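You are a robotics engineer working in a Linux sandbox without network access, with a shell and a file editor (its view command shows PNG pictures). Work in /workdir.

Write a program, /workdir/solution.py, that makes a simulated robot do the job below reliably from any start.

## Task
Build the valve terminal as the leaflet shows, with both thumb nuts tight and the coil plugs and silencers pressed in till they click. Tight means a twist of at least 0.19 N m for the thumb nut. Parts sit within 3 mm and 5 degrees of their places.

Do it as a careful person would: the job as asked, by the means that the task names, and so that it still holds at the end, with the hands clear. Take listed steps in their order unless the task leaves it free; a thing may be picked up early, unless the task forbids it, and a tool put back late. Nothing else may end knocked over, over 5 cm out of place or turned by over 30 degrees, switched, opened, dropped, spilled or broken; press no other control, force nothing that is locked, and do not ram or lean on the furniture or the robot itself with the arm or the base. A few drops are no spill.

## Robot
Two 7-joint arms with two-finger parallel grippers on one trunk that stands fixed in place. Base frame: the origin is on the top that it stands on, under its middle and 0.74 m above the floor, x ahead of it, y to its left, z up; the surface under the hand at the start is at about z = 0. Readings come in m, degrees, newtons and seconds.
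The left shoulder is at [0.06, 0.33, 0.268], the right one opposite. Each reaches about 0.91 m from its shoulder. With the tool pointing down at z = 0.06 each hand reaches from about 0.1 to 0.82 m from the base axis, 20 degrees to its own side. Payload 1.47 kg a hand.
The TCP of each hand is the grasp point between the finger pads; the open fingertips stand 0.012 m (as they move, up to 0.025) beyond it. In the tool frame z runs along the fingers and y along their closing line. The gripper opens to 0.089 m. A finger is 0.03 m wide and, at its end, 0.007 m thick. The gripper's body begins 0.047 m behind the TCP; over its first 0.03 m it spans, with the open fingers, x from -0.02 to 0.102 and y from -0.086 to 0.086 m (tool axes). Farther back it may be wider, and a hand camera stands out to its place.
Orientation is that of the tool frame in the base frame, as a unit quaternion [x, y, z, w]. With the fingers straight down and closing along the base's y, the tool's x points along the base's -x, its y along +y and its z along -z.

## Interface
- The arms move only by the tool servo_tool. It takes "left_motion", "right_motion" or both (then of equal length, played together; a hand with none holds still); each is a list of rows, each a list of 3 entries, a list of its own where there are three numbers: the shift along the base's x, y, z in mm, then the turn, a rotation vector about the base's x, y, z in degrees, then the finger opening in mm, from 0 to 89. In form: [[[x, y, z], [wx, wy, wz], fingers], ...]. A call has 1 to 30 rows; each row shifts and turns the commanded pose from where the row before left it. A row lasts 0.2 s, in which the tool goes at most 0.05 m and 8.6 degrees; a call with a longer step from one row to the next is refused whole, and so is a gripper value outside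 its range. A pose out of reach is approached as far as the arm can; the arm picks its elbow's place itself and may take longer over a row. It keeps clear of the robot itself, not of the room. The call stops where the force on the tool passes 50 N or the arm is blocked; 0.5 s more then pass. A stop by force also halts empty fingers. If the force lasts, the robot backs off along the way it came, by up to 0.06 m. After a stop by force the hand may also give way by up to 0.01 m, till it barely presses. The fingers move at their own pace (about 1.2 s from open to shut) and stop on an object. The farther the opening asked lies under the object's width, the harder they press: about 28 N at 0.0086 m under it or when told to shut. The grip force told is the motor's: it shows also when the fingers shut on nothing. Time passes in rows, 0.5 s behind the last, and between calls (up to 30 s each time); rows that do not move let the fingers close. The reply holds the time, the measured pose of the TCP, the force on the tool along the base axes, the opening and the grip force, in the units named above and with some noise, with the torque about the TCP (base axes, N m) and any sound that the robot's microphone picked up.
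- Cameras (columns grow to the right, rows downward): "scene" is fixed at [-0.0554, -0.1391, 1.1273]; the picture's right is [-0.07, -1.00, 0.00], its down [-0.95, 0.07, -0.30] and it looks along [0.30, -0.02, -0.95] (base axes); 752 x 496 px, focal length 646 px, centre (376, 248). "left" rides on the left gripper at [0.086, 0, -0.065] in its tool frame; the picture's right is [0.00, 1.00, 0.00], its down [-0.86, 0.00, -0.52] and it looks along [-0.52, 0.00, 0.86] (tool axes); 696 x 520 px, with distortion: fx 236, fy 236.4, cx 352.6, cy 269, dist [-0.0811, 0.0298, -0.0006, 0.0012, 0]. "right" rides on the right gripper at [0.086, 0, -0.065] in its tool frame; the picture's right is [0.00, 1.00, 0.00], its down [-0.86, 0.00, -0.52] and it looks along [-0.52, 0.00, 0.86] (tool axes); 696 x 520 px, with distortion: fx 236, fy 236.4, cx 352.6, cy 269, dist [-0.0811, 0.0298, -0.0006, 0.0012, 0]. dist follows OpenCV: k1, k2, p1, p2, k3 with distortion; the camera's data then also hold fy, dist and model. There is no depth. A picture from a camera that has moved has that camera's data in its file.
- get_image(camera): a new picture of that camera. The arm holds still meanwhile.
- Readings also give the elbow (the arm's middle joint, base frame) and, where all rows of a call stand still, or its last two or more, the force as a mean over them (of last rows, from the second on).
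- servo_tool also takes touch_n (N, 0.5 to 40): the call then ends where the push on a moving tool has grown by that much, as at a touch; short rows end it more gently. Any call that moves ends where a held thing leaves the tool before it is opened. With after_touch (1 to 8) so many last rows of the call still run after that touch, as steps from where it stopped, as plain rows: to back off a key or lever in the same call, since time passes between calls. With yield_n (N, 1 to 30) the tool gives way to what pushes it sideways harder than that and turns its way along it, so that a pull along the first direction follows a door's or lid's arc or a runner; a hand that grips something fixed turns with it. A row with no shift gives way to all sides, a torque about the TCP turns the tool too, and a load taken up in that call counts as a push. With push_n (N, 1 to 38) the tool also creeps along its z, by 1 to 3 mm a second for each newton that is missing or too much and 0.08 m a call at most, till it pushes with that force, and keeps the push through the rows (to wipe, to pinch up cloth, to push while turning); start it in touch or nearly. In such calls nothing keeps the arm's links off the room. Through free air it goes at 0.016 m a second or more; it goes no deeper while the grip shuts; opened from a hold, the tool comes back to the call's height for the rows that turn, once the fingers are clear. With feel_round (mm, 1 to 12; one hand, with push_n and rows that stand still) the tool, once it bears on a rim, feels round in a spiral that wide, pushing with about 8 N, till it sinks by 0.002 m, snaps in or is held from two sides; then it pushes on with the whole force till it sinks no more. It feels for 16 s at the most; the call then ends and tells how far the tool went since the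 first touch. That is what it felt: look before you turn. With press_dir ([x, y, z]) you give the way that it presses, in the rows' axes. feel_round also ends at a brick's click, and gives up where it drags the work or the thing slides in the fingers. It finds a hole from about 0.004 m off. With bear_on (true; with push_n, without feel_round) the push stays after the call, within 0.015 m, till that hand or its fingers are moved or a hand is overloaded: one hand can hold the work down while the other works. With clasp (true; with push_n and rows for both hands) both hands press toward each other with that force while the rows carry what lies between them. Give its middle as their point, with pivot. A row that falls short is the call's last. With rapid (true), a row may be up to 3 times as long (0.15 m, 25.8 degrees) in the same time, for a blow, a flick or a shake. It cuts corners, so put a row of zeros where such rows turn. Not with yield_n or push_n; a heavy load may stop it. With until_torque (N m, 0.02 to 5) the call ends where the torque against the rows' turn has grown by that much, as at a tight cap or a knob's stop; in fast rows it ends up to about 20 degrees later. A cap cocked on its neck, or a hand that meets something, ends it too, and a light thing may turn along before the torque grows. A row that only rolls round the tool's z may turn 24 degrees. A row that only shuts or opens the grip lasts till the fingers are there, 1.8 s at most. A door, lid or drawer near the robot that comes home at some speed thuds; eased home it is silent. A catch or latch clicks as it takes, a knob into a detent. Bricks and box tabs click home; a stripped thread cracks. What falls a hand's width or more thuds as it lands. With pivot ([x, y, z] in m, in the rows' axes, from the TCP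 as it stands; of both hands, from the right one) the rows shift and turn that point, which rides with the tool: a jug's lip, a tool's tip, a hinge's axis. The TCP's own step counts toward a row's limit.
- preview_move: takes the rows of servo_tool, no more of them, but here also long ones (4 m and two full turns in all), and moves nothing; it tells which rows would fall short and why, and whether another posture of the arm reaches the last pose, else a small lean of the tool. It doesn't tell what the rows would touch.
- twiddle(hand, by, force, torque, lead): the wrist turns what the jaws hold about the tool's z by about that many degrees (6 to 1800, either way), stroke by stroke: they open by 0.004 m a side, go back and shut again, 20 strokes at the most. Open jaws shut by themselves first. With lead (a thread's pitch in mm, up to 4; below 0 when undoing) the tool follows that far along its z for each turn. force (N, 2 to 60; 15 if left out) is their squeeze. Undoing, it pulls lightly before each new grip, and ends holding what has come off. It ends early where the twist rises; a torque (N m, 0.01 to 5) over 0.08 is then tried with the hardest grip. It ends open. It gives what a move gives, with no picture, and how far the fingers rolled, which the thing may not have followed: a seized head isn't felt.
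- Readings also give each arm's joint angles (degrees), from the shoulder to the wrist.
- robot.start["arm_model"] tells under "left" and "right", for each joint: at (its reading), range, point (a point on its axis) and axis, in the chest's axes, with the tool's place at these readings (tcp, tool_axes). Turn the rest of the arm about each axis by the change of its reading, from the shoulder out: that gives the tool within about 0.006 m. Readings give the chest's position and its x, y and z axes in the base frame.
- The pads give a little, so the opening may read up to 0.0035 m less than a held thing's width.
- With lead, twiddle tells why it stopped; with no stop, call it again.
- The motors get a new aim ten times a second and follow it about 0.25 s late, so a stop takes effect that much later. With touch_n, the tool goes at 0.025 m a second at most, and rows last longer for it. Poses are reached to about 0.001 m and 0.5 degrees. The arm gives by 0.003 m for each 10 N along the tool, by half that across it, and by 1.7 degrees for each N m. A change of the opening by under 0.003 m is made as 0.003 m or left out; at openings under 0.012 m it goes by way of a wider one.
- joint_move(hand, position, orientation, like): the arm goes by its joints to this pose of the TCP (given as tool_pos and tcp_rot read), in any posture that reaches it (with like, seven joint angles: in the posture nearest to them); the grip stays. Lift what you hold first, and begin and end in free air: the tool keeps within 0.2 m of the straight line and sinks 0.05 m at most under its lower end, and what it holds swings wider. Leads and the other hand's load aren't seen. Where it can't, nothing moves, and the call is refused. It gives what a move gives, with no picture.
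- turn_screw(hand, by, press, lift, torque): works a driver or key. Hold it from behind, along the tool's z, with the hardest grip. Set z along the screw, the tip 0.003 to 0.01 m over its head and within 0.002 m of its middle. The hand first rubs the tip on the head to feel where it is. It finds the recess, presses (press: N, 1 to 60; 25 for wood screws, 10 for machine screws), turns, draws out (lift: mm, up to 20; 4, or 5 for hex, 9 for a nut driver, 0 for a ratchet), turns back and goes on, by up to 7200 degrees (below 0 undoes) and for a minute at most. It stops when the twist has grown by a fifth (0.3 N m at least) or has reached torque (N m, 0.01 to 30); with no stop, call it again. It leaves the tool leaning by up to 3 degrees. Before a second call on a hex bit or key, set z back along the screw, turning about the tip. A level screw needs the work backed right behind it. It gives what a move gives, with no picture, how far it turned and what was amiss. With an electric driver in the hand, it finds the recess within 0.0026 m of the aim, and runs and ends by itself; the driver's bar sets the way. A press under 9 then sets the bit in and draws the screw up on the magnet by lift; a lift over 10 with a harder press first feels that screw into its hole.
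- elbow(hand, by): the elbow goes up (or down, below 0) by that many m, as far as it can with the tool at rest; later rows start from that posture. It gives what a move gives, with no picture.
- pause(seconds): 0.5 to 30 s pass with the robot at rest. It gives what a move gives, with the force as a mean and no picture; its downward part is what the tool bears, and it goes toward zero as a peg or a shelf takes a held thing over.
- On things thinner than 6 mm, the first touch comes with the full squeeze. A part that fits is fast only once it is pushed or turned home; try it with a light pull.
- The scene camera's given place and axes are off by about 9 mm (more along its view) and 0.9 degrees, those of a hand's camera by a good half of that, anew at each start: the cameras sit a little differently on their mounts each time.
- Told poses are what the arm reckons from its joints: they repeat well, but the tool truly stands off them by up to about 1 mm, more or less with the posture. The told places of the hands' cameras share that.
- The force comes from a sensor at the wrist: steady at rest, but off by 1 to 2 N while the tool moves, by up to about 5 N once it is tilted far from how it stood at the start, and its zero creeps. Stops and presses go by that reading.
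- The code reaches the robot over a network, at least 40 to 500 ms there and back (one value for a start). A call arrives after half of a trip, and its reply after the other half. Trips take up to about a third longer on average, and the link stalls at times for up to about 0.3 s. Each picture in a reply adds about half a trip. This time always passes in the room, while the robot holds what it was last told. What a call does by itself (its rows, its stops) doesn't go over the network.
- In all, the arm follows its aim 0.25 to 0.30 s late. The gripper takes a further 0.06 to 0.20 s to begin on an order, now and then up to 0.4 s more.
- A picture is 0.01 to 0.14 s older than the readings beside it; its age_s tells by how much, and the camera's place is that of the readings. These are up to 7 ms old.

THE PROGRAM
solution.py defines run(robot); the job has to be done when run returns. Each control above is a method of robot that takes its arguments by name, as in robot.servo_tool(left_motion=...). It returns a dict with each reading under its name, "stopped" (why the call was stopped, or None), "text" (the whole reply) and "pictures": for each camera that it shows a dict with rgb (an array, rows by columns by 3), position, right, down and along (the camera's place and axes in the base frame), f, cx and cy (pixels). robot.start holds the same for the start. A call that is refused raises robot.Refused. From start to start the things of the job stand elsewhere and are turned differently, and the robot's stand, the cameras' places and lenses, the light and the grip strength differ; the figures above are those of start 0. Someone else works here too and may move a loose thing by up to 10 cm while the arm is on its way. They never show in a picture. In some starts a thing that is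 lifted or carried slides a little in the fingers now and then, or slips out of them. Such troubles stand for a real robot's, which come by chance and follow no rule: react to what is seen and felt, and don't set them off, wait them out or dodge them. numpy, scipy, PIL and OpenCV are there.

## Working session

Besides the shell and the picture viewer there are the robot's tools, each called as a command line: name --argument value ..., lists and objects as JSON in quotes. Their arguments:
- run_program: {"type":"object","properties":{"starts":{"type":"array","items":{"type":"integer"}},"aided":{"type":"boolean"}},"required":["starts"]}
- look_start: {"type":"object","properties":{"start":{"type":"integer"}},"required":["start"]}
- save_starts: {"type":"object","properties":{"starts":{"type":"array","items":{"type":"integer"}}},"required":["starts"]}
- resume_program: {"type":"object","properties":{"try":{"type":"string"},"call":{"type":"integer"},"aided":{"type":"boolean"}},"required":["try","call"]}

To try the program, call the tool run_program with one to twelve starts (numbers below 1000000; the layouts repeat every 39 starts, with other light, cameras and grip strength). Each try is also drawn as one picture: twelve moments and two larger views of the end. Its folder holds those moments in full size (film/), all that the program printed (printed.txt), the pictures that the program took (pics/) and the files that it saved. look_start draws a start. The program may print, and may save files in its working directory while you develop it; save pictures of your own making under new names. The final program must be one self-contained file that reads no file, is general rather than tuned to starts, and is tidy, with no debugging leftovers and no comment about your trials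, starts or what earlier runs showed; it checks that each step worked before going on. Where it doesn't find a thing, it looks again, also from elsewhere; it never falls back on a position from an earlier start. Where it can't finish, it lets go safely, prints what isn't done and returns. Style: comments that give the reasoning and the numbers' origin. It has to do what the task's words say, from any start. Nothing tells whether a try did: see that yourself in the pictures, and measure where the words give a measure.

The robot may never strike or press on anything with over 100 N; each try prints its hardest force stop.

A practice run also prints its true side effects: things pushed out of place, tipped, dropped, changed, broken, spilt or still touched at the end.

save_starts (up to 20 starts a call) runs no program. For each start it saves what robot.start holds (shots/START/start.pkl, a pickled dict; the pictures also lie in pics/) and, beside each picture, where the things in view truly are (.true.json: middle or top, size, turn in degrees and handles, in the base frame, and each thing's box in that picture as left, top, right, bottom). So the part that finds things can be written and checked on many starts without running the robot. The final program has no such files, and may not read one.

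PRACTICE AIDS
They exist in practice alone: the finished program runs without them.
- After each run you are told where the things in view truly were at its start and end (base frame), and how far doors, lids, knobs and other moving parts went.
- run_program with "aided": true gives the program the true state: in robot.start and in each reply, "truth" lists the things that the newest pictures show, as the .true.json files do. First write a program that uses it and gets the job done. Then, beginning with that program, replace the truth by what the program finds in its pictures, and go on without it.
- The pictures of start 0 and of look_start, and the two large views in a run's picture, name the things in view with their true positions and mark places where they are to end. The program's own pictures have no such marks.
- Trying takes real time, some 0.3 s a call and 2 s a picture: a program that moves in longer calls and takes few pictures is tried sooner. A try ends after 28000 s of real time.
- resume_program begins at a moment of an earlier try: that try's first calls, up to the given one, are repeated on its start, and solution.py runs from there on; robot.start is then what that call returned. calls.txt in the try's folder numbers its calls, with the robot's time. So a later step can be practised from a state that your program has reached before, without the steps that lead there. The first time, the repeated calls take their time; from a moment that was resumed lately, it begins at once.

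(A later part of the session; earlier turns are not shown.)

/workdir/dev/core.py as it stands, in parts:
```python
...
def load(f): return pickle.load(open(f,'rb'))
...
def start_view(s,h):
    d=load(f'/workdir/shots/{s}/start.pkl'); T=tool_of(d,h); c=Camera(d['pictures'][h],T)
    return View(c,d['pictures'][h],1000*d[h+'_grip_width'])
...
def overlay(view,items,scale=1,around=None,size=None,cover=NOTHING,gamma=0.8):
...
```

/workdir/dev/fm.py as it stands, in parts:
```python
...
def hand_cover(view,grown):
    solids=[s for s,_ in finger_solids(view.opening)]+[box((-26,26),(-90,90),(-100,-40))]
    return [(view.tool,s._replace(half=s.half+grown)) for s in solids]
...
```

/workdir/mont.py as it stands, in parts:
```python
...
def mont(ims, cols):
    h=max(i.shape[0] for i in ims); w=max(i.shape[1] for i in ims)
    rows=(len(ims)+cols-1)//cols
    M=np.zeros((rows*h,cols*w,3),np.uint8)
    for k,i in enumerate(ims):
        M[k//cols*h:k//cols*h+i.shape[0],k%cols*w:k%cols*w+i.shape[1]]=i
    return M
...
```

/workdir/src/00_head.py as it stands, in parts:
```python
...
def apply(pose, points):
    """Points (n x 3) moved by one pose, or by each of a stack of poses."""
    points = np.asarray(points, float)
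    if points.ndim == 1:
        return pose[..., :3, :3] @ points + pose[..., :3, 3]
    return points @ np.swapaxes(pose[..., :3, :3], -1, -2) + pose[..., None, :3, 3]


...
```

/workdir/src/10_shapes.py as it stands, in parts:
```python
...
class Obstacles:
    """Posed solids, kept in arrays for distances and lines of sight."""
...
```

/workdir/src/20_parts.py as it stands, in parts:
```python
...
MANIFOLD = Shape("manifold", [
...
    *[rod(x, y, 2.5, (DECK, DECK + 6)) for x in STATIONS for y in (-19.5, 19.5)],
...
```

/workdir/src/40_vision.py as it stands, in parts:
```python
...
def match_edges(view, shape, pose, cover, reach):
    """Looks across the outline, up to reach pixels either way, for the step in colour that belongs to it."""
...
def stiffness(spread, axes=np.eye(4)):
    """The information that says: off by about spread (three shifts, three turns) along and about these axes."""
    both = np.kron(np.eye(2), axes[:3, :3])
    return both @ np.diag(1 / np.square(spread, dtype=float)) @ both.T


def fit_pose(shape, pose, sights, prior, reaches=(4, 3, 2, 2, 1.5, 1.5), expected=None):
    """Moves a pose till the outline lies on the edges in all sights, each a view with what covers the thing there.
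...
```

View /workdir/v/out.png

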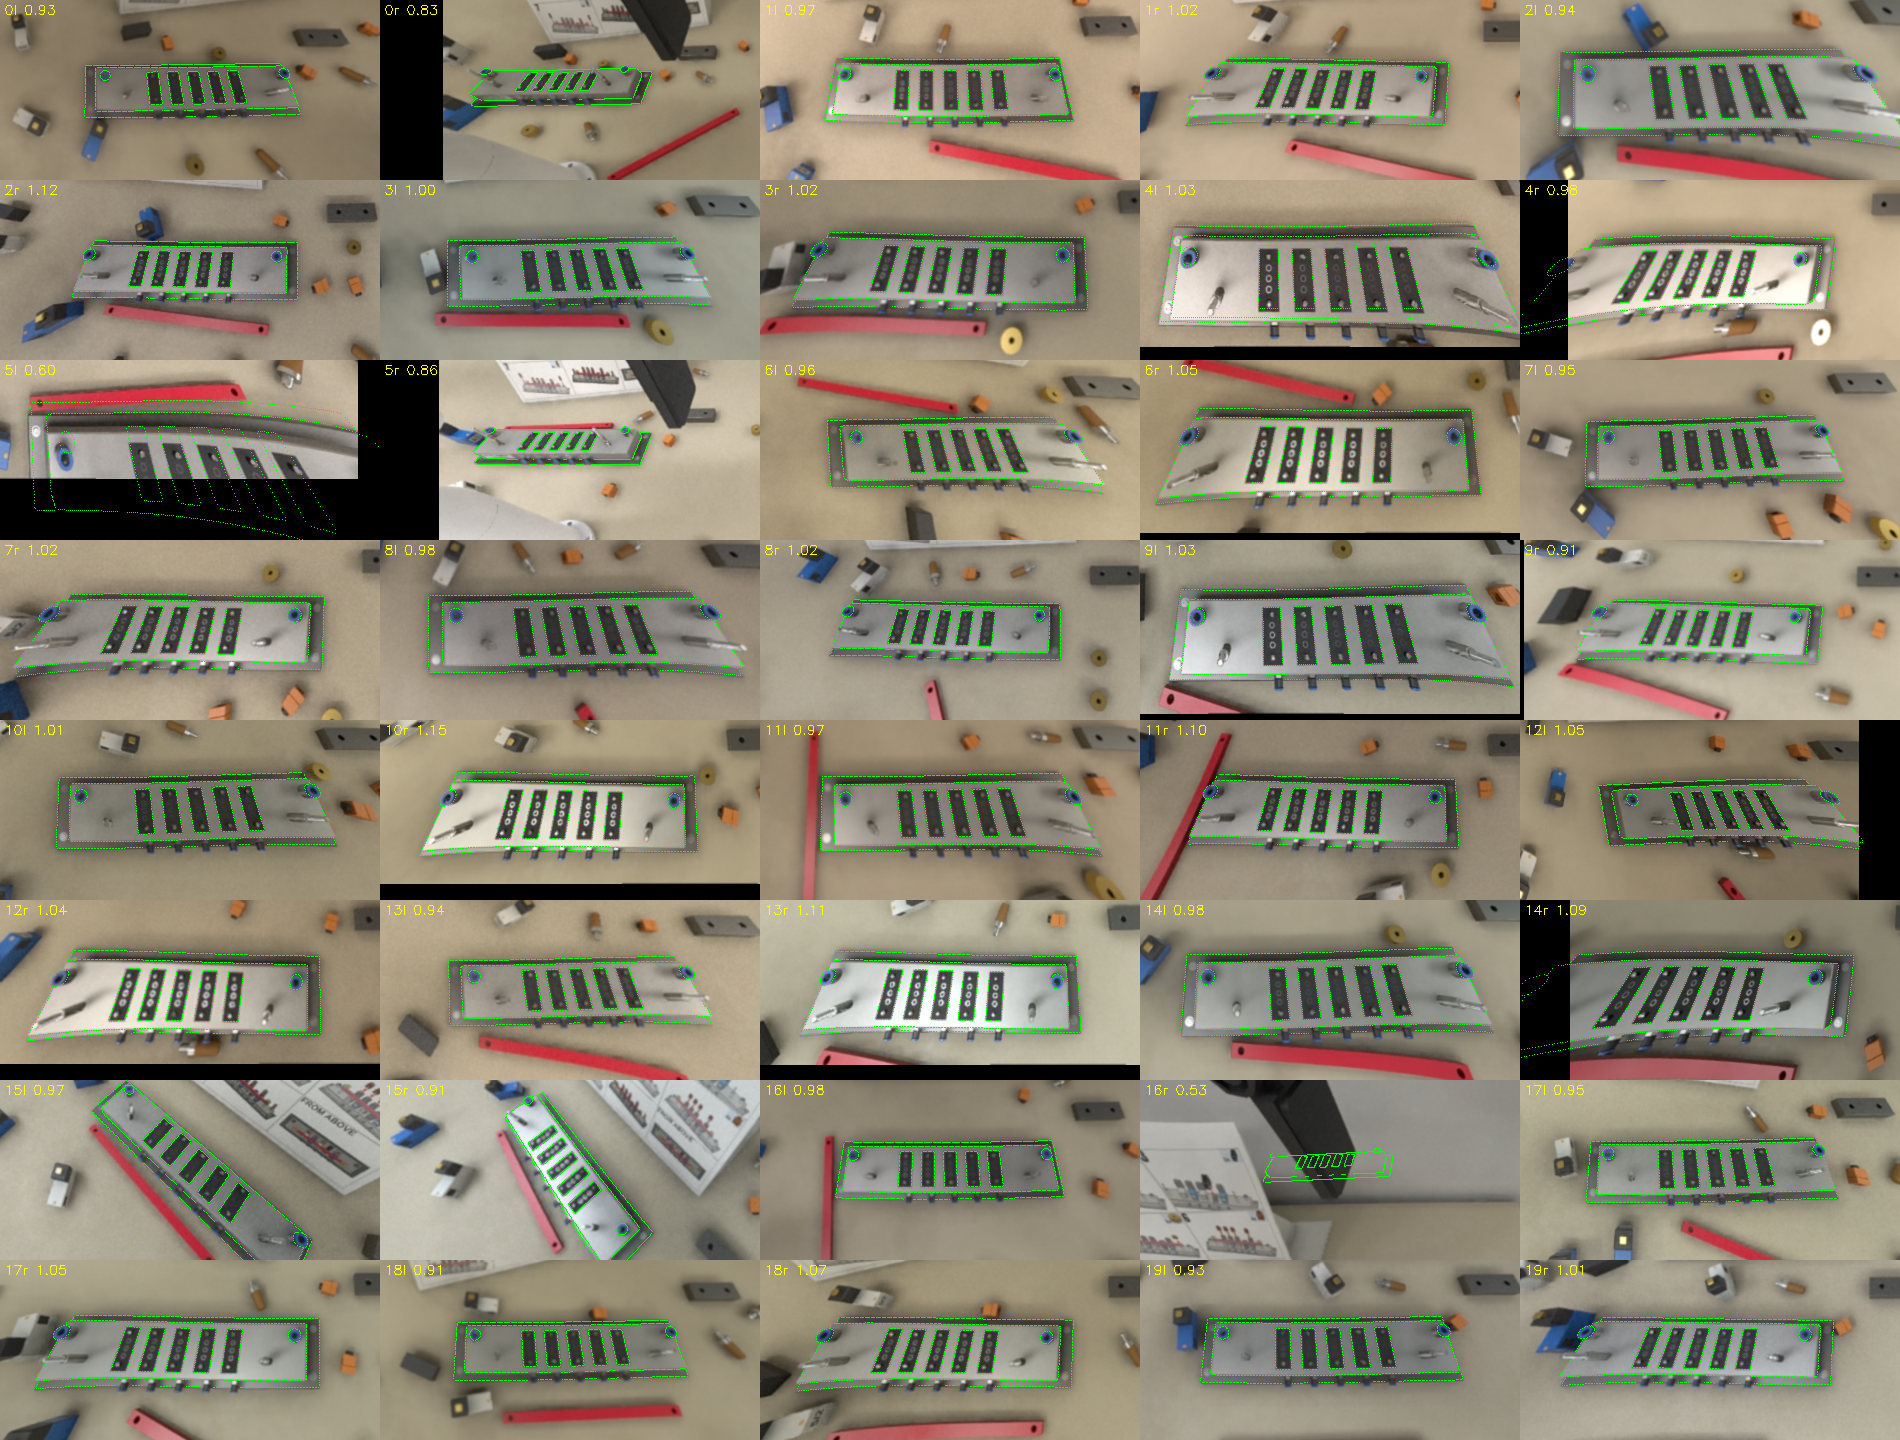

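```bash
cd /workdir; cat > dev/t10.py <<'EOF'
from fm import *
out=load('dev/man.pkl'); ims=[]
for s,h in ((4,'left'),(12,'right'),(6,'right'),(13,'right')):
    v=start_view(s,h); p=out[s,h]; cover=Obstacles(hand_cover(v,15)); print(v.camera.focal,v.camera.centre,v.camera.distortion)
    p=fit_pose(MANIFOLD,p,[(v,cover)],stiffness((20,20,20,0.7,0.7,5)),(5,5,4,4,3,3,3,2.5,2,2,1.5,1.5))
    m=match_edges(v,MANIFOLD,p,cover,2.5)
    print(p[:3,3],[(k,np.median(m.misses[m.solids==k]).round(2)) for k in np.unique(m.solids)],(m.weights*(np.abs(m.misses)<0.6)).mean())
    ims.append(overlay(v,[(MANIFOLD,p)],3,apply(p,30*Z),(380,130)))
cv2.imwrite('v/out.png',mont(ims,1))
EOF
python dev/t10.py
```

```text
[236.  236.4] [352.1 268.5] [-0.08  0.03 -0.    0.    0.  ]
[293.71  70.01   5.9 ] [(np.int64(0), np.float64(0.1)), (np.int64(1), np.float64(-0.13)), (np.int64(2), np.float64(0.04)), (np.int64(3), np.float64(0.13)), (np.int64(4), np.float64(0.06)), (np.int64(5), np.float64(0.03)), (np.int64(6), np.float64(0.06)), (np.int64(23), np.float64(0.29)), (np.int64(24), np.float64(-0.07))] 0.6086706
[236.  236.4] [352.1 268.5] [-0.08  0.03 -0.    0.    0.  ]
[305.17 172.95   0.6 ] [(np.int64(0), np.float64(0.34)), (np.int64(1), np.float64(-0.73)), (np.int64(2), np.float64(-0.29)), (np.int64(3), np.float64(-0.27)), (np.int64(4), np.float64(-0.3)), (np.int64(5), np.float64(-0.27)), (np.int64(6), np.float64(-0.34)), (np.int64(23), np.float64(-0.18)), (np.int64(24), np.float64(-0.07))] 0.6276887
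[236.  236.4] [352.1 268.5] [-0.08  0.03 -0.    0.    0.  ]
[250.78  69.41   3.56] [(np.int64(0), np.float64(0.56)), (np.int64(1), np.float64(-0.46)), (np.int64(2), np.float64(-0.17)), (np.int64(3), np.float64(-0.15)), (np.int64(4), np.float64(-0.15)), (np.int64(5), np.float64(-0.13)), (np.int64(6), np.float64(-0.09)), (np.int64(23), np.float64(0.15)), (np.int64(24), np.float64(-0.09))] 0.6765759
[236.  236.4] [352.1 268.5] [-0.08  0.03 -0.    0.    0.  ]
[300.09  67.6   -0.35] [(np.int64(0), np.float64(0.56)), (np.int64(1), np.float64(-0.26)), (np.int64(2), np.float64(-0.08)), (np.int64(3), np.float64(-0.07)), (np.int64(4), np.float64(-0.05)), (np.int64(5), np.float64(-0.06)), (np.int64(6), np.float64(-0.03)), (np.int64(23), np.float64(0.17)), (np.int64(24), np.float64(-0.06))] 0.7281733
```

View /workdir/v/out.png

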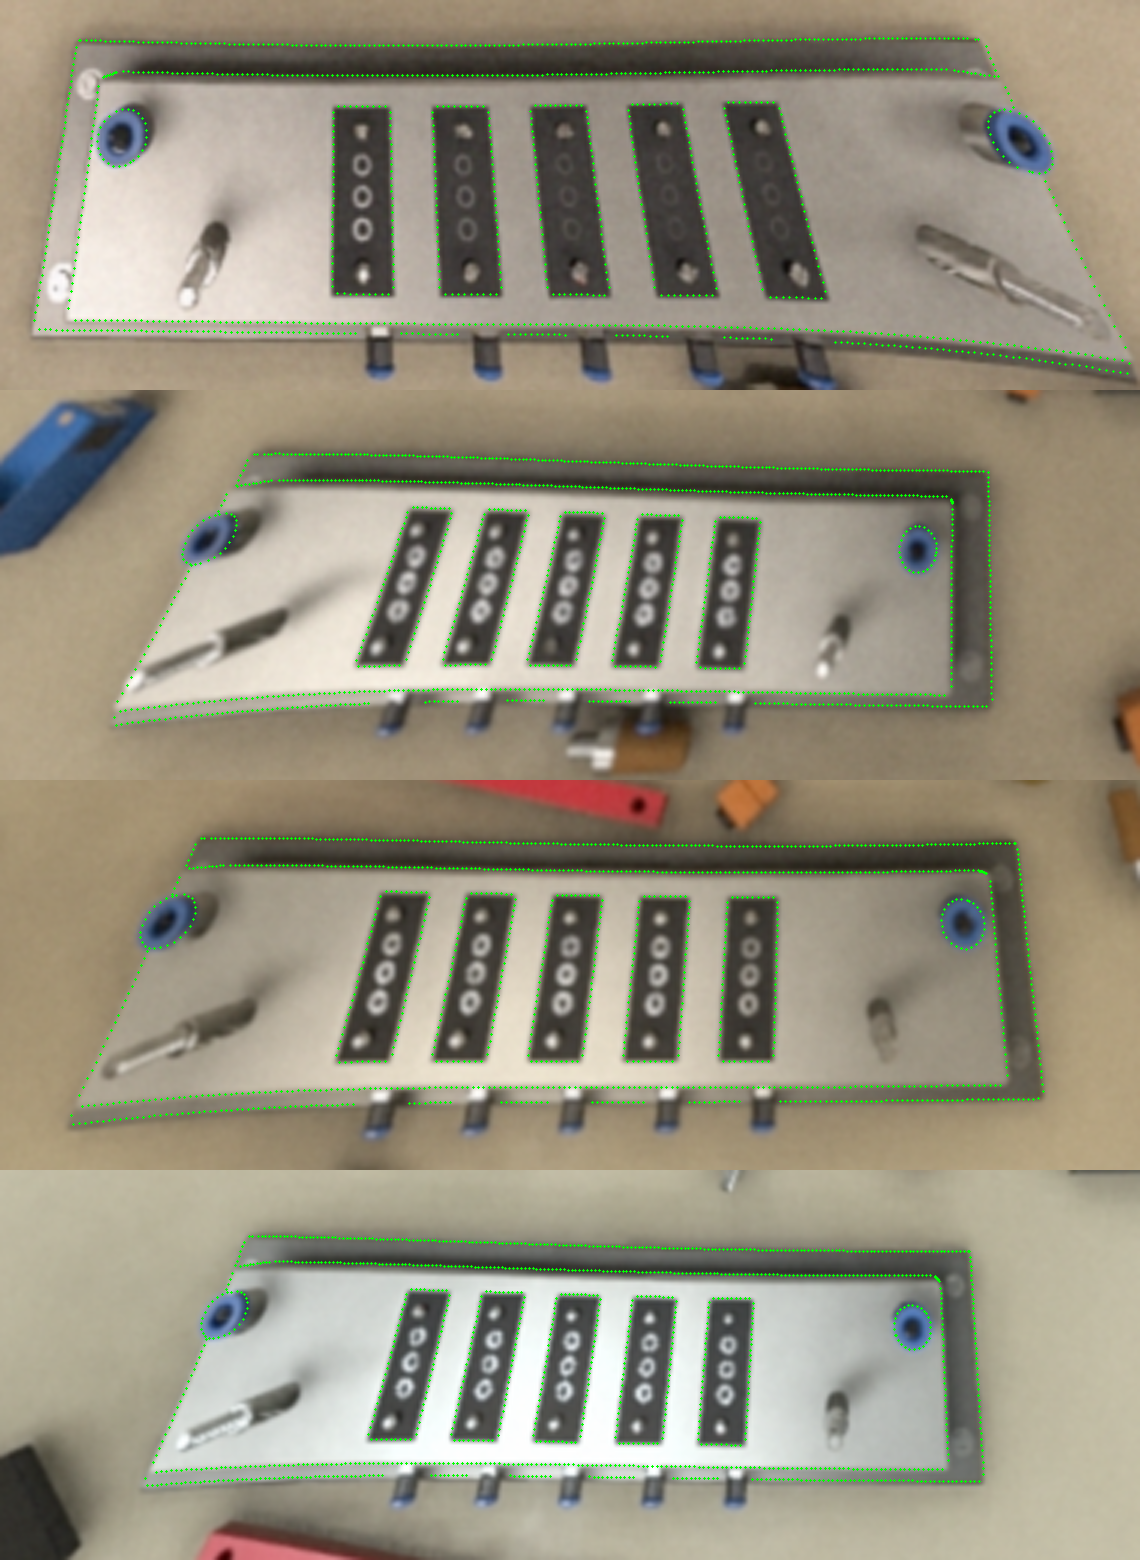

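```bash
cd /workdir && ls -la . src dev runs && wc -l src/*.py && cat build.py lg.sh
```

```text
.:
total 108
drwxr-xr-x  9 agent agent  4096 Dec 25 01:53 .
drwxr-xr-x 22 root  root   4096 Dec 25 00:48 ..
-rw-r--r--  1 agent agent   218 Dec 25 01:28 build.py
drwxr-xr-x  2 agent agent  4096 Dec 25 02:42 dev
-rwxr-xr-x  1 agent agent   191 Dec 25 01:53 lg.sh
-rw-r--r--  1 agent agent   644 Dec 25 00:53 mont.py
drwxr-xr-x  2 agent agent  4096 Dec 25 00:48 pics
drwxr-xr-x 20 agent agent  4096 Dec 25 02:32 runs
drwxr-xr-x 22 agent agent  4096 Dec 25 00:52 shots
-rw-r--r--  1 agent agent 61069 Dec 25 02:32 solution.py
drwxr-xr-x  2 agent agent  4096 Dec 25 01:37 src
drwxr-xr-x  3 agent agent  4096 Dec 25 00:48 start0
drwxr-xr-x  2 agent agent  4096 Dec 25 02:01 v

dev:
total 160
drwxr-xr-x 2 agent agent 4096 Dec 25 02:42 .
drwxr-xr-x 9 agent agent 4096 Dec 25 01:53 ..
-rw-r--r-- 1 agent agent 4938 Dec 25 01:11 ba.py
-rw-r--r-- 1 agent agent 6202 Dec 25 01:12 ba1.pkl
-rw-r--r-- 1 agent agent 5156 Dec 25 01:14 ba2.py
-rw-r--r-- 1 agent agent 2160 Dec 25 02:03 cal1.pkl
-rw-r--r-- 1 agent agent  278 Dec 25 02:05 cal1r.pkl
-rw-r--r-- 1 agent agent 1780 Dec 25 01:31 core.py
-rw-r--r-- 1 agent agent 3661 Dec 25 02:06 devlib.py
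-rw-r--r-- 1 agent agent 5178 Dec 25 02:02 dims.py
-rw-r--r-- 1 agent agent 1343 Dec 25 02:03 dims2.py
-rw-r--r-- 1 agent agent 2512 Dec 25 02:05 dims3.py
-rw-r--r-- 1 agent agent 2586 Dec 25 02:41 fm.py
-rw-r--r-- 1 agent agent  408 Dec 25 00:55 leaf.py
-rw-r--r-- 1 agent agent 1546 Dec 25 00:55 leaf2.py
-rw-r--r-- 1 agent agent 6773 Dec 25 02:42 man.pkl
-rw-r--r-- 1 agent agent 2929 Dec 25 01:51 mech1.py
-rw-r--r-- 1 agent agent 3371 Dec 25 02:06 mech2.py
-rw-r--r-- 1 agent agent 1132 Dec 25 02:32 mech3.py
-rw-r--r-- 1 agent agent 2040 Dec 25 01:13 rect.py
-rw-r--r-- 1 agent agent 1431 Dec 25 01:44 selfc.py
-rw-r--r-- 1 agent agent  760 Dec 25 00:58 show.py
-rw-r--r-- 1 agent agent 2223 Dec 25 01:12 t1.py
-rw-r--r-- 1 agent agent  628 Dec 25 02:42 t10.py
-rw-r--r-- 1 agent agent  769 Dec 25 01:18 t2.py
-rw-r--r-- 1 agent agent  729 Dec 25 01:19 t3.py
-rw-r--r-- 1 agent agent  824 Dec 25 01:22 t4.py
-rw-r--r-- 1 agent agent  358 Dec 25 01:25 t5.py
-rw-r--r-- 1 agent agent  918 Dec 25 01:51 t6.py
-rw-r--r-- 1 agent agent  363 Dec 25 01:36 t7.py
-rw-r--r-- 1 agent agent  674 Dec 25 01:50 t8.py
-rw-r--r-- 1 agent agent  453 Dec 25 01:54 t9.py
-rw-r--r-- 1 agent agent  230 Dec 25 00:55 und.py
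-rw-r--r-- 1 agent agent  571 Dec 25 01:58 x1.py
-rw-r--r-- 1 agent agent 2819 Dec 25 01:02 xlib.py

runs:
total 80
drwxr-xr-x 20 agent agent 4096 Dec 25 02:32 .
drwxr-xr-x  9 agent agent 4096 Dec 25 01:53 ..
drwxr-xr-x  3 agent agent 4096 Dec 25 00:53 002_start1
drwxr-xr-x  4 agent agent 4096 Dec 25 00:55 003_start1
drwxr-xr-x  4 agent agent 4096 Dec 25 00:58 004_start1
drwxr-xr-x  4 agent agent 4096 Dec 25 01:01 005_start1
drwxr-xr-x  4 agent agent 4096 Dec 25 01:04 006_start1
drwxr-xr-x  4 agent agent 4096 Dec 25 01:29 007_start1
drwxr-xr-x  4 agent agent 4096 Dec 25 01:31 008_start1
drwxr-xr-x  4 agent agent 4096 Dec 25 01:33 009_start1
drwxr-xr-x  4 agent agent 4096 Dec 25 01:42 010_start1
drwxr-xr-x  4 agent agent 4096 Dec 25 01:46 011_start1
drwxr-xr-x  4 agent agent 4096 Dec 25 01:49 012_start1
drwxr-xr-x  4 agent agent 4096 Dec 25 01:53 013_start1
drwxr-xr-x  3 agent agent 4096 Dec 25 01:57 014_start1
drwxr-xr-x  3 agent agent 4096 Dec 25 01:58 015_start1
drwxr-xr-x  3 agent agent 4096 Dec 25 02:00 016_start1
drwxr-xr-x  4 agent agent 4096 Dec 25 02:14 017_start1
drwxr-xr-x  4 agent agent 4096 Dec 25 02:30 018_start1
drwxr-xr-x  4 agent agent 4096 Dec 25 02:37 019_start1

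src:
total 72
drwxr-xr-x 2 agent agent  4096 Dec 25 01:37 .
drwxr-xr-x 9 agent agent  4096 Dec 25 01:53 ..
-rw-r--r-- 1 agent agent  2357 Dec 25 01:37 00_head.py
-rw-r--r-- 1 agent agent  9602 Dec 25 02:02 10_shapes.py
-rw-r--r-- 1 agent agent  2332 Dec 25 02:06 20_parts.py
-rw-r--r-- 1 agent agent  7528 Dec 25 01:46 30_robot.py
-rw-r--r-- 1 agent agent  6905 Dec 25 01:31 40_vision.py
-rw-r--r-- 1 agent agent 11687 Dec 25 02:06 50_motion.py
-rw-r--r-- 1 agent agent  4937 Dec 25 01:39 55_grasps.py
-rw-r--r-- 1 agent agent  7547 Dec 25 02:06 60_plans.py
   88 src/00_head.py
  167 src/10_shapes.py
   42 src/20_parts.py
  138 src/30_robot.py
  131 src/40_vision.py
  207 src/50_motion.py
   82 src/55_grasps.py
  131 src/60_plans.py
  986 total
import sys,glob
parts=[open(f).read().rstrip('\n') for f in sorted(glob.glob('/workdir/src/*.py'))]+[open(f).read().rstrip('\n') for f in sys.argv[1:]]
open('/workdir/solution.py','w').write('\n\n\n'.join(parts)+'\n')
#!/bin/bash
f=$(ls -d runs/$1_*)/log.txt
grep -vE "^  #" $f | cut -c1-${2:-200}; grep -E "left the|reach|sound|passed its|blocked" $f | cut -c1-300; grep -o "dq.*" $f | sort -k2 -n | tail -2
```

```bash
cd /workdir && cat src/00_head.py src/10_shapes.py src/20_parts.py
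```

```text
"""Builds the valve terminal of the leaflet with two arms and their hand cameras.

Lengths are millimetres, angles degrees, forces newtons; a pose is a 4 x 4 matrix.
"""
import functools
import itertools
from collections import namedtuple

import cv2
import numpy as np
from scipy.sparse.csgraph import dijkstra
from scipy.spatial.transform import Rotation

X, Y, Z = np.eye(3)


class Setback(Exception):
    """A step did not work out; the caller may look again and try anew."""


# ---------------------------------------------------------------- poses

def shift(x=0.0, y=0.0, z=0.0):
    pose = np.eye(4)
    pose[:3, 3] = x, y, z
    return pose


def turn(vector):
    """The rotation about a vector by as many degrees as it is long."""
    pose = np.eye(4)
    pose[:3, :3] = cv2.Rodrigues(np.radians(np.asarray(vector, float)))[0]
    return pose


def frame(x, y, z, origin):
    """The pose with these axes, made exactly square."""
    u, _, v = np.linalg.svd(np.column_stack([x, y, z]))
    pose = shift(*origin)
    pose[:3, :3] = u @ v
    return pose


def inverse(pose):
    back = np.eye(4)
    back[:3, :3] = pose[:3, :3].T
    back[:3, 3] = -pose[:3, 3] @ pose[:3, :3]
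    return back


def apply(pose, points):
    """Points (n x 3) moved by one pose, or by each of a stack of poses."""
    points = np.asarray(points, float)
    if points.ndim == 1:
        return pose[..., :3, :3] @ points + pose[..., :3, 3]
    return points @ np.swapaxes(pose[..., :3, :3], -1, -2) + pose[..., None, :3, 3]


def difference(start, end):
    """The shift and the rotation vector, in base axes, from one pose to another."""
    spin = Rotation.from_matrix(end[..., :3, :3] @ np.swapaxes(start[..., :3, :3], -1, -2))
    return np.concatenate([end[..., :3, 3] - start[..., :3, 3], spin.as_rotvec(degrees=True)], -1)


def moved(pose, step):
    """The pose after a step as difference() gives it."""
    result = turn(step[3:]) @ pose
    result[:3, 3] = pose[:3, 3] + step[:3]
    return result


def raised(pose, height):
    return shift(z=height) @ pose


def length(vectors):
    return np.linalg.norm(vectors, axis=-1)


def unit(vectors):
    return vectors / np.maximum(length(vectors), 1e-9)[..., None]


def heading(pose):
    """The angle of a pose's x axis about the vertical."""
    return np.degrees(np.arctan2(pose[1, 0], pose[0, 0]))


# ---------------------------------------------------------------- shapes

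# A box, or an upright rod, with rounded edges. Without a colour it only hides things and is in the way.
Solid = namedtuple("Solid", "is_rod centre half colour rounding")


def box(xs, ys, zs, colour=None, rounding=0.0):
    low, high = np.sort([xs, ys, zs]).T.astype(float)
    return Solid(False, (low + high) / 2, (high - low) / 2, colour, rounding)


def rod(x, y, radius, zs, colour=None, rounding=0.0):
    return box((x - radius, x + radius), (y - radius, y + radius), zs, colour, rounding)._replace(is_rod=True)


def spheres_in(solid, radius):
    """Spheres (x, y, z, r) of at most this radius that fill a solid."""
    radius = min(radius, solid.half.min())
    reach = solid.half - radius
    lines = [np.linspace(-a, a, int(np.ceil(2 * a / (1.4 * radius) - 1e-6)) + 1) for a in reach]
    centres = np.array(list(itertools.product(*lines)))
    if solid.is_rod:
        centres[:, :2] *= np.minimum(1, reach[0] / np.maximum(length(centres[:, :2]), 1e-9))[:, None]
    return np.column_stack([centres + solid.centre, np.full(len(centres), radius)])


def carry(pose, spheres):
    """Spheres moved by one pose or by each of a stack of poses."""
    centres = apply(pose, spheres[:, :3])
    return np.concatenate([centres, np.broadcast_to(spheres[:, 3:], centres.shape[:-1] + (1,))], -1)


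class Obstacles:
    """Posed solids, kept in arrays for distances and lines of sight."""

    def __init__(self, posed):
        posed = list(posed)
        self.into = np.array([inverse(pose @ shift(*s.centre)) for pose, s in posed]).reshape(-1, 4, 4)
        self.centre = np.array([apply(pose, s.centre) for pose, s in posed]).reshape(-1, 3)
        self.half = np.array([s.half for _, s in posed]).reshape(-1, 3)
        self.is_rod = np.array([s.is_rod for _, s in posed], bool)
        self.extent = np.einsum("mji,mj->mi", np.abs(self.into[:, :3, :3]), self.half)

    def clearance(self, spheres, most=40.0):
        """For each set of spheres (... x n x 4), its least distance from any solid, capped at most."""
        flat = spheres.reshape(-1, 4)
        least = np.full(len(flat), most)
        low, high = flat[:, :3] - flat[:, 3:] - most, flat[:, :3] + flat[:, 3:] + most
        near = ((self.centre + self.extent > low.min(0)) & (self.centre - self.extent < high.max(0))).all(1)
        for k in np.flatnonzero(near):
            rows = np.flatnonzero(((high > self.centre[k] - self.extent[k])
                                   & (low < self.centre[k] + self.extent[k])).all(1))
            local = np.abs(apply(self.into[k], flat[rows, :3]))
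            if self.is_rod[k]:
                local = np.column_stack([length(local[:, :2]), local[:, 2]])
            beyond = local - self.half[k, 3 - local.shape[1]:]
            distance = length(np.maximum(beyond, 0)) + np.minimum(beyond.max(1), 0) - flat[rows, 3]
            least[rows] = np.minimum(least[rows], distance)
        return least.reshape(spheres.shape[:-1]).min(-1)

    def hide(self, eye, points, grown=0.0, owners=-1):
        """Which points lie behind a solid (taken larger by grown) other than their owner, seen from the eye."""
        hidden = np.zeros(len(points), bool)
        rays, span = unit(points - eye), length(points - eye)
        to_centre = self.centre - eye
        along = np.maximum(to_centre @ rays.T, 0)
        near = (to_centre ** 2).sum(1)[:, None] - along ** 2 < (length(self.half + abs(grown)) ** 2)[:, None]
        for k in np.flatnonzero(near.any(1) & (self.half + grown > 0).all(1)):
            rows = np.flatnonzero(near[k] & ~hidden & (owners != k))
            start, half = apply(self.into[k], eye), self.half[k] + grown
            way = rays[rows] @ self.into[k, :3, :3].T + 1e-12
            first, second = (-half - start) / way, (half - start) / way
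            enter, leave = np.minimum(first, second).max(1), np.maximum(first, second).min(1)
            if self.is_rod[k]:
                square = (way[:, :2] ** 2).sum(1)
                middle = -(way[:, :2] @ start[:2]) / square
                chord = middle ** 2 - (start[:2] @ start[:2] - half[0] ** 2) / square
                root = np.sqrt(np.maximum(chord, 0))
                enter, leave = np.maximum(enter, middle - root), np.minimum(leave, middle + root)
            hidden[rows] = (enter < leave) & (leave > 0) & (enter < span[rows] - 0.3)
        return hidden


class Shape:
    """A rigid thing made of solids, with points along its edges and over its faces for matching pictures."""

    def __init__(self, name, solids, spacing=1.0):
        self.name, self.solids = name, solids
        low = np.min([s.centre - s.half for s in solids], 0)
        high = np.max([s.centre + s.half for s in solids], 0)
        self.bounds = box(*zip(low, high))
        self.middle = self.bounds.centre
        edges, faces = [], []
        for index, solid in enumerate(solids):
            if solid.colour:
                sample = self._rod_samples if solid.is_rod else self._box_samples
                on_edges, on_faces = sample(solid, spacing)
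                edges += [np.append(row, (solid.rounding * (row[3:6] @ row[6:9] < 0.5), index)) for row in on_edges]
                faces += [np.append(row, index) for row in on_faces]
        edges, faces = np.array(edges), np.array(faces)
        self.edge_points, self.edge_sides = edges[:, :3], edges[:, 3:9].reshape(-1, 2, 3)
        self.edge_rounding, self.edge_solid = edges[:, 9], edges[:, 10].astype(int)
        self.face_points, self.face_areas, self.face_solid = faces[:, :3], faces[:, 3:6], faces[:, 6].astype(int)
        self.colours = np.array([s.colour or "" for s in solids])
        self.own = Obstacles((np.eye(4), s) for s in solids)

    @staticmethod
    def _steps(half, spacing):
        count = max(1, round(2 * half / spacing))
        return (np.arange(count) + 0.5) * 2 * half / count - half

    def _box_samples(self, solid, spacing):
        """Rows of (point, the two faces' normals) for edges, and of (point, normal times area) for faces."""
        edges, faces = [], []
        centre, half = solid.centre, solid.half
        for k in range(3):
            i, j = (k + 1) % 3, (k + 2) % 3
            a, b, c = np.eye(3)[[i, j, k]]
            clear = half[k] - solid.rounding - 0.8  # the blur rounds off corners
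            for first, second in itertools.product((-1, 1), repeat=2):
                corner = centre + first * half[i] * a + second * half[j] * b
                edges += [np.r_[corner + t * c, first * a, second * b] for t in self._steps(clear, spacing) if clear > 0]
            grid = list(itertools.product(self._steps(half[i], 3 * spacing), self._steps(half[j], 3 * spacing)))
            faces += [np.r_[centre + u * a + v * b + side * half[k] * c, side * c * 4 * half[i] * half[j] / len(grid)]
                      for side in (-1, 1) for u, v in grid]
        return edges, faces

    def _rod_samples(self, solid, spacing):
        """As for a box; the rod's side counts as many narrow faces, so that two of their edges outline it."""
        centre, (radius, _, tall) = solid.centre, solid.half

        def spoke(angle):
            return np.array([np.cos(angle), np.sin(angle), 0.0])

        rim = self._steps(np.pi, spacing / radius)
        edges = [np.r_[centre + radius * spoke(a) + side * tall * Z, spoke(a), side * Z] for side in (-1, 1) for a in rim]
        clear, facet = tall - solid.rounding - 0.8, np.pi / 24
        edges += [np.r_[centre + radius * spoke(a) + t * Z, spoke(a - facet), spoke(a + facet)]
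                  for a in self._steps(np.pi, 2 * facet) for t in self._steps(clear, spacing) if clear > 0]
        side = list(itertools.product(self._steps(np.pi, 3 * spacing / radius), self._steps(tall, 3 * spacing)))
        faces = [np.r_[centre + radius * spoke(a) + t * Z, spoke(a) * 4 * np.pi * radius * tall / len(side)]
                 for a, t in side]
        cap = [p for p in itertools.product(self._steps(radius, 3 * spacing), repeat=2) if np.hypot(*p) < radius]
        faces += [np.r_[centre + (u, v, end * tall), end * Z * np.pi * radius ** 2 / len(cap)]
                  for end in (-1, 1) for u, v in cap]
        return edges, faces

    def outline(self, eye):
        """The visible outline of each solid from an eye in the shape's frame: points, outward ways, solids."""
        facing = (self.edge_sides @ eye - np.einsum("nsi,ni->ns", self.edge_sides, self.edge_points)) > 0
        rows = np.flatnonzero(facing[:, 0] != facing[:, 1])
        points, sides = self.edge_points[rows], self.edge_sides[rows]
        outward = unit(np.cross(np.cross(sides[:, 0], sides[:, 1]), points - eye))
        outward *= np.sign((outward * sides.sum(1)).sum(1))[:, None]
        points = points + self.edge_rounding[rows, None] * (outward - sides.sum(1))
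        seen = ~np.any([self.own.hide(eye, points + aside * outward - unit(points - eye), -0.05, self.edge_solid[rows])
                        for aside in (-0.3, 0.7)], 0)
        return points[seen], outward[seen], self.edge_solid[rows][seen], np.cross(sides[:, 0], sides[:, 1])[seen]

    def faces(self, eye):
        """The visible face points from an eye in the shape's frame, with their apparent areas and colours."""
        area = (self.face_areas * unit(eye - self.face_points)).sum(1)
        rows = np.flatnonzero(area > 0)
        rows = rows[~self.own.hide(eye, self.face_points[rows] + 0.2 * unit(self.face_areas[rows]), -0.02)]
        return self.face_points[rows], area[rows], self.colours[self.face_solid[rows]]


# ---------------------------------------------------------------- the kit, as measured in close pictures

# The manifold's frame: origin on the table under its middle, x from station 1 to 5, y to the back.
DECK = 30.2
STATIONS = [-72.0, -36.0, 0.0, 36.0, 72.0]
STUDS = [(-121.8, -11.9), (121.8, -11.9)]
PORTS = [(-155.0, 18.0), (155.0, 18.0)]
SLEEVE_TOP, STUD_TOP, PORT_TOP = 59.0, 81.0, 46.4

MANIFOLD = Shape("manifold", [
    box((-188, 188), (-44, 44), (0, 6), "dark", 0.5),
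    box((-169.8, 169.8), (-33.8, 33.8), (6, DECK), "metal", 1.0),
    *[box((x - 10.3, x + 10.3), (-26.3, 26.3), (DECK, DECK + 0.1), "black") for x in STATIONS],
    *[rod(x, y, 2.5, (DECK, DECK + 6)) for x in STATIONS for y in (-19.5, 19.5)],
    *[rod(x, y, 5.0, (DECK, SLEEVE_TOP)) for x, y in STUDS],
    *[rod(x, y, 3.0, (SLEEVE_TOP, STUD_TOP)) for x, y in STUDS],
    *[rod(x, y, 8.0, (DECK, PORT_TOP - 4)) for x, y in PORTS],
    *[rod(x, y, 8.0, (PORT_TOP - 4, PORT_TOP), "blue", 0.5) for x, y in PORTS],
    *[box((x - 1, x + 11), (-53, -33), (10, 24)) for x in STATIONS]], spacing=2.0)

# Each part's frame stands as the part does when fitted, with the origin under its middle.
COIL_Y, COIL_TOP, SPIGOT_TOP = 16.0, 52.0, 59.2


def valve(colour):
    return Shape(colour + " valve", [
        box((-10.9, 10.9), (-26.8, 26.8), (0, 30), colour, 0.8),
        box((-10.7, 10.7), (COIL_Y - 10.7, COIL_Y + 10.7), (30, COIL_TOP), "black", 1.5),
        box((-4.3, 4.3), (COIL_Y - 4.3, COIL_Y + 4.3), (COIL_TOP, SPIGOT_TOP), "brass", 1.0)])


WHITE_VALVE, BLUE_VALVE = valve("white"), valve("blue")
BLOCK = Shape("blanking block", [box((-10.9, 10.9), (-26.8, 26.8), (0, 30), "black", 0.8)])
BAR = Shape("clamp bar", [box((-132.8, 132.8), (-6.9, 6.9), (0, 10), "red", 0.5),
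                          *[rod(x, 0, 3.6, (10, 10.1), "hole") for x, _ in STUDS]], spacing=1.5)
NUT = Shape("thumb nut", [rod(0, 0, 12.3, (0, 17), "brass", 0.5)])
PLUG = Shape("coil plug", [box((-8.85, 8.85), (-8.85, 8.85), (0, 21.9), "orange", 0.6), rod(0, 0, 5.2, (21.9, 27), "black", 0.8)])
SILENCER = Shape("silencer", [rod(0, 0, 3.8, (0, 12), "steel", 0.8), rod(0, 0, 8.5, (12, 18), "steel", 0.3),
                              rod(0, 0, 7.5, (18, 50), "brown", 2.0)])
HOLDER = Shape("silencer holder", [box((-45, 45), (-16, 16), (0, 18), "dark", 0.5)], spacing=1.5)
```

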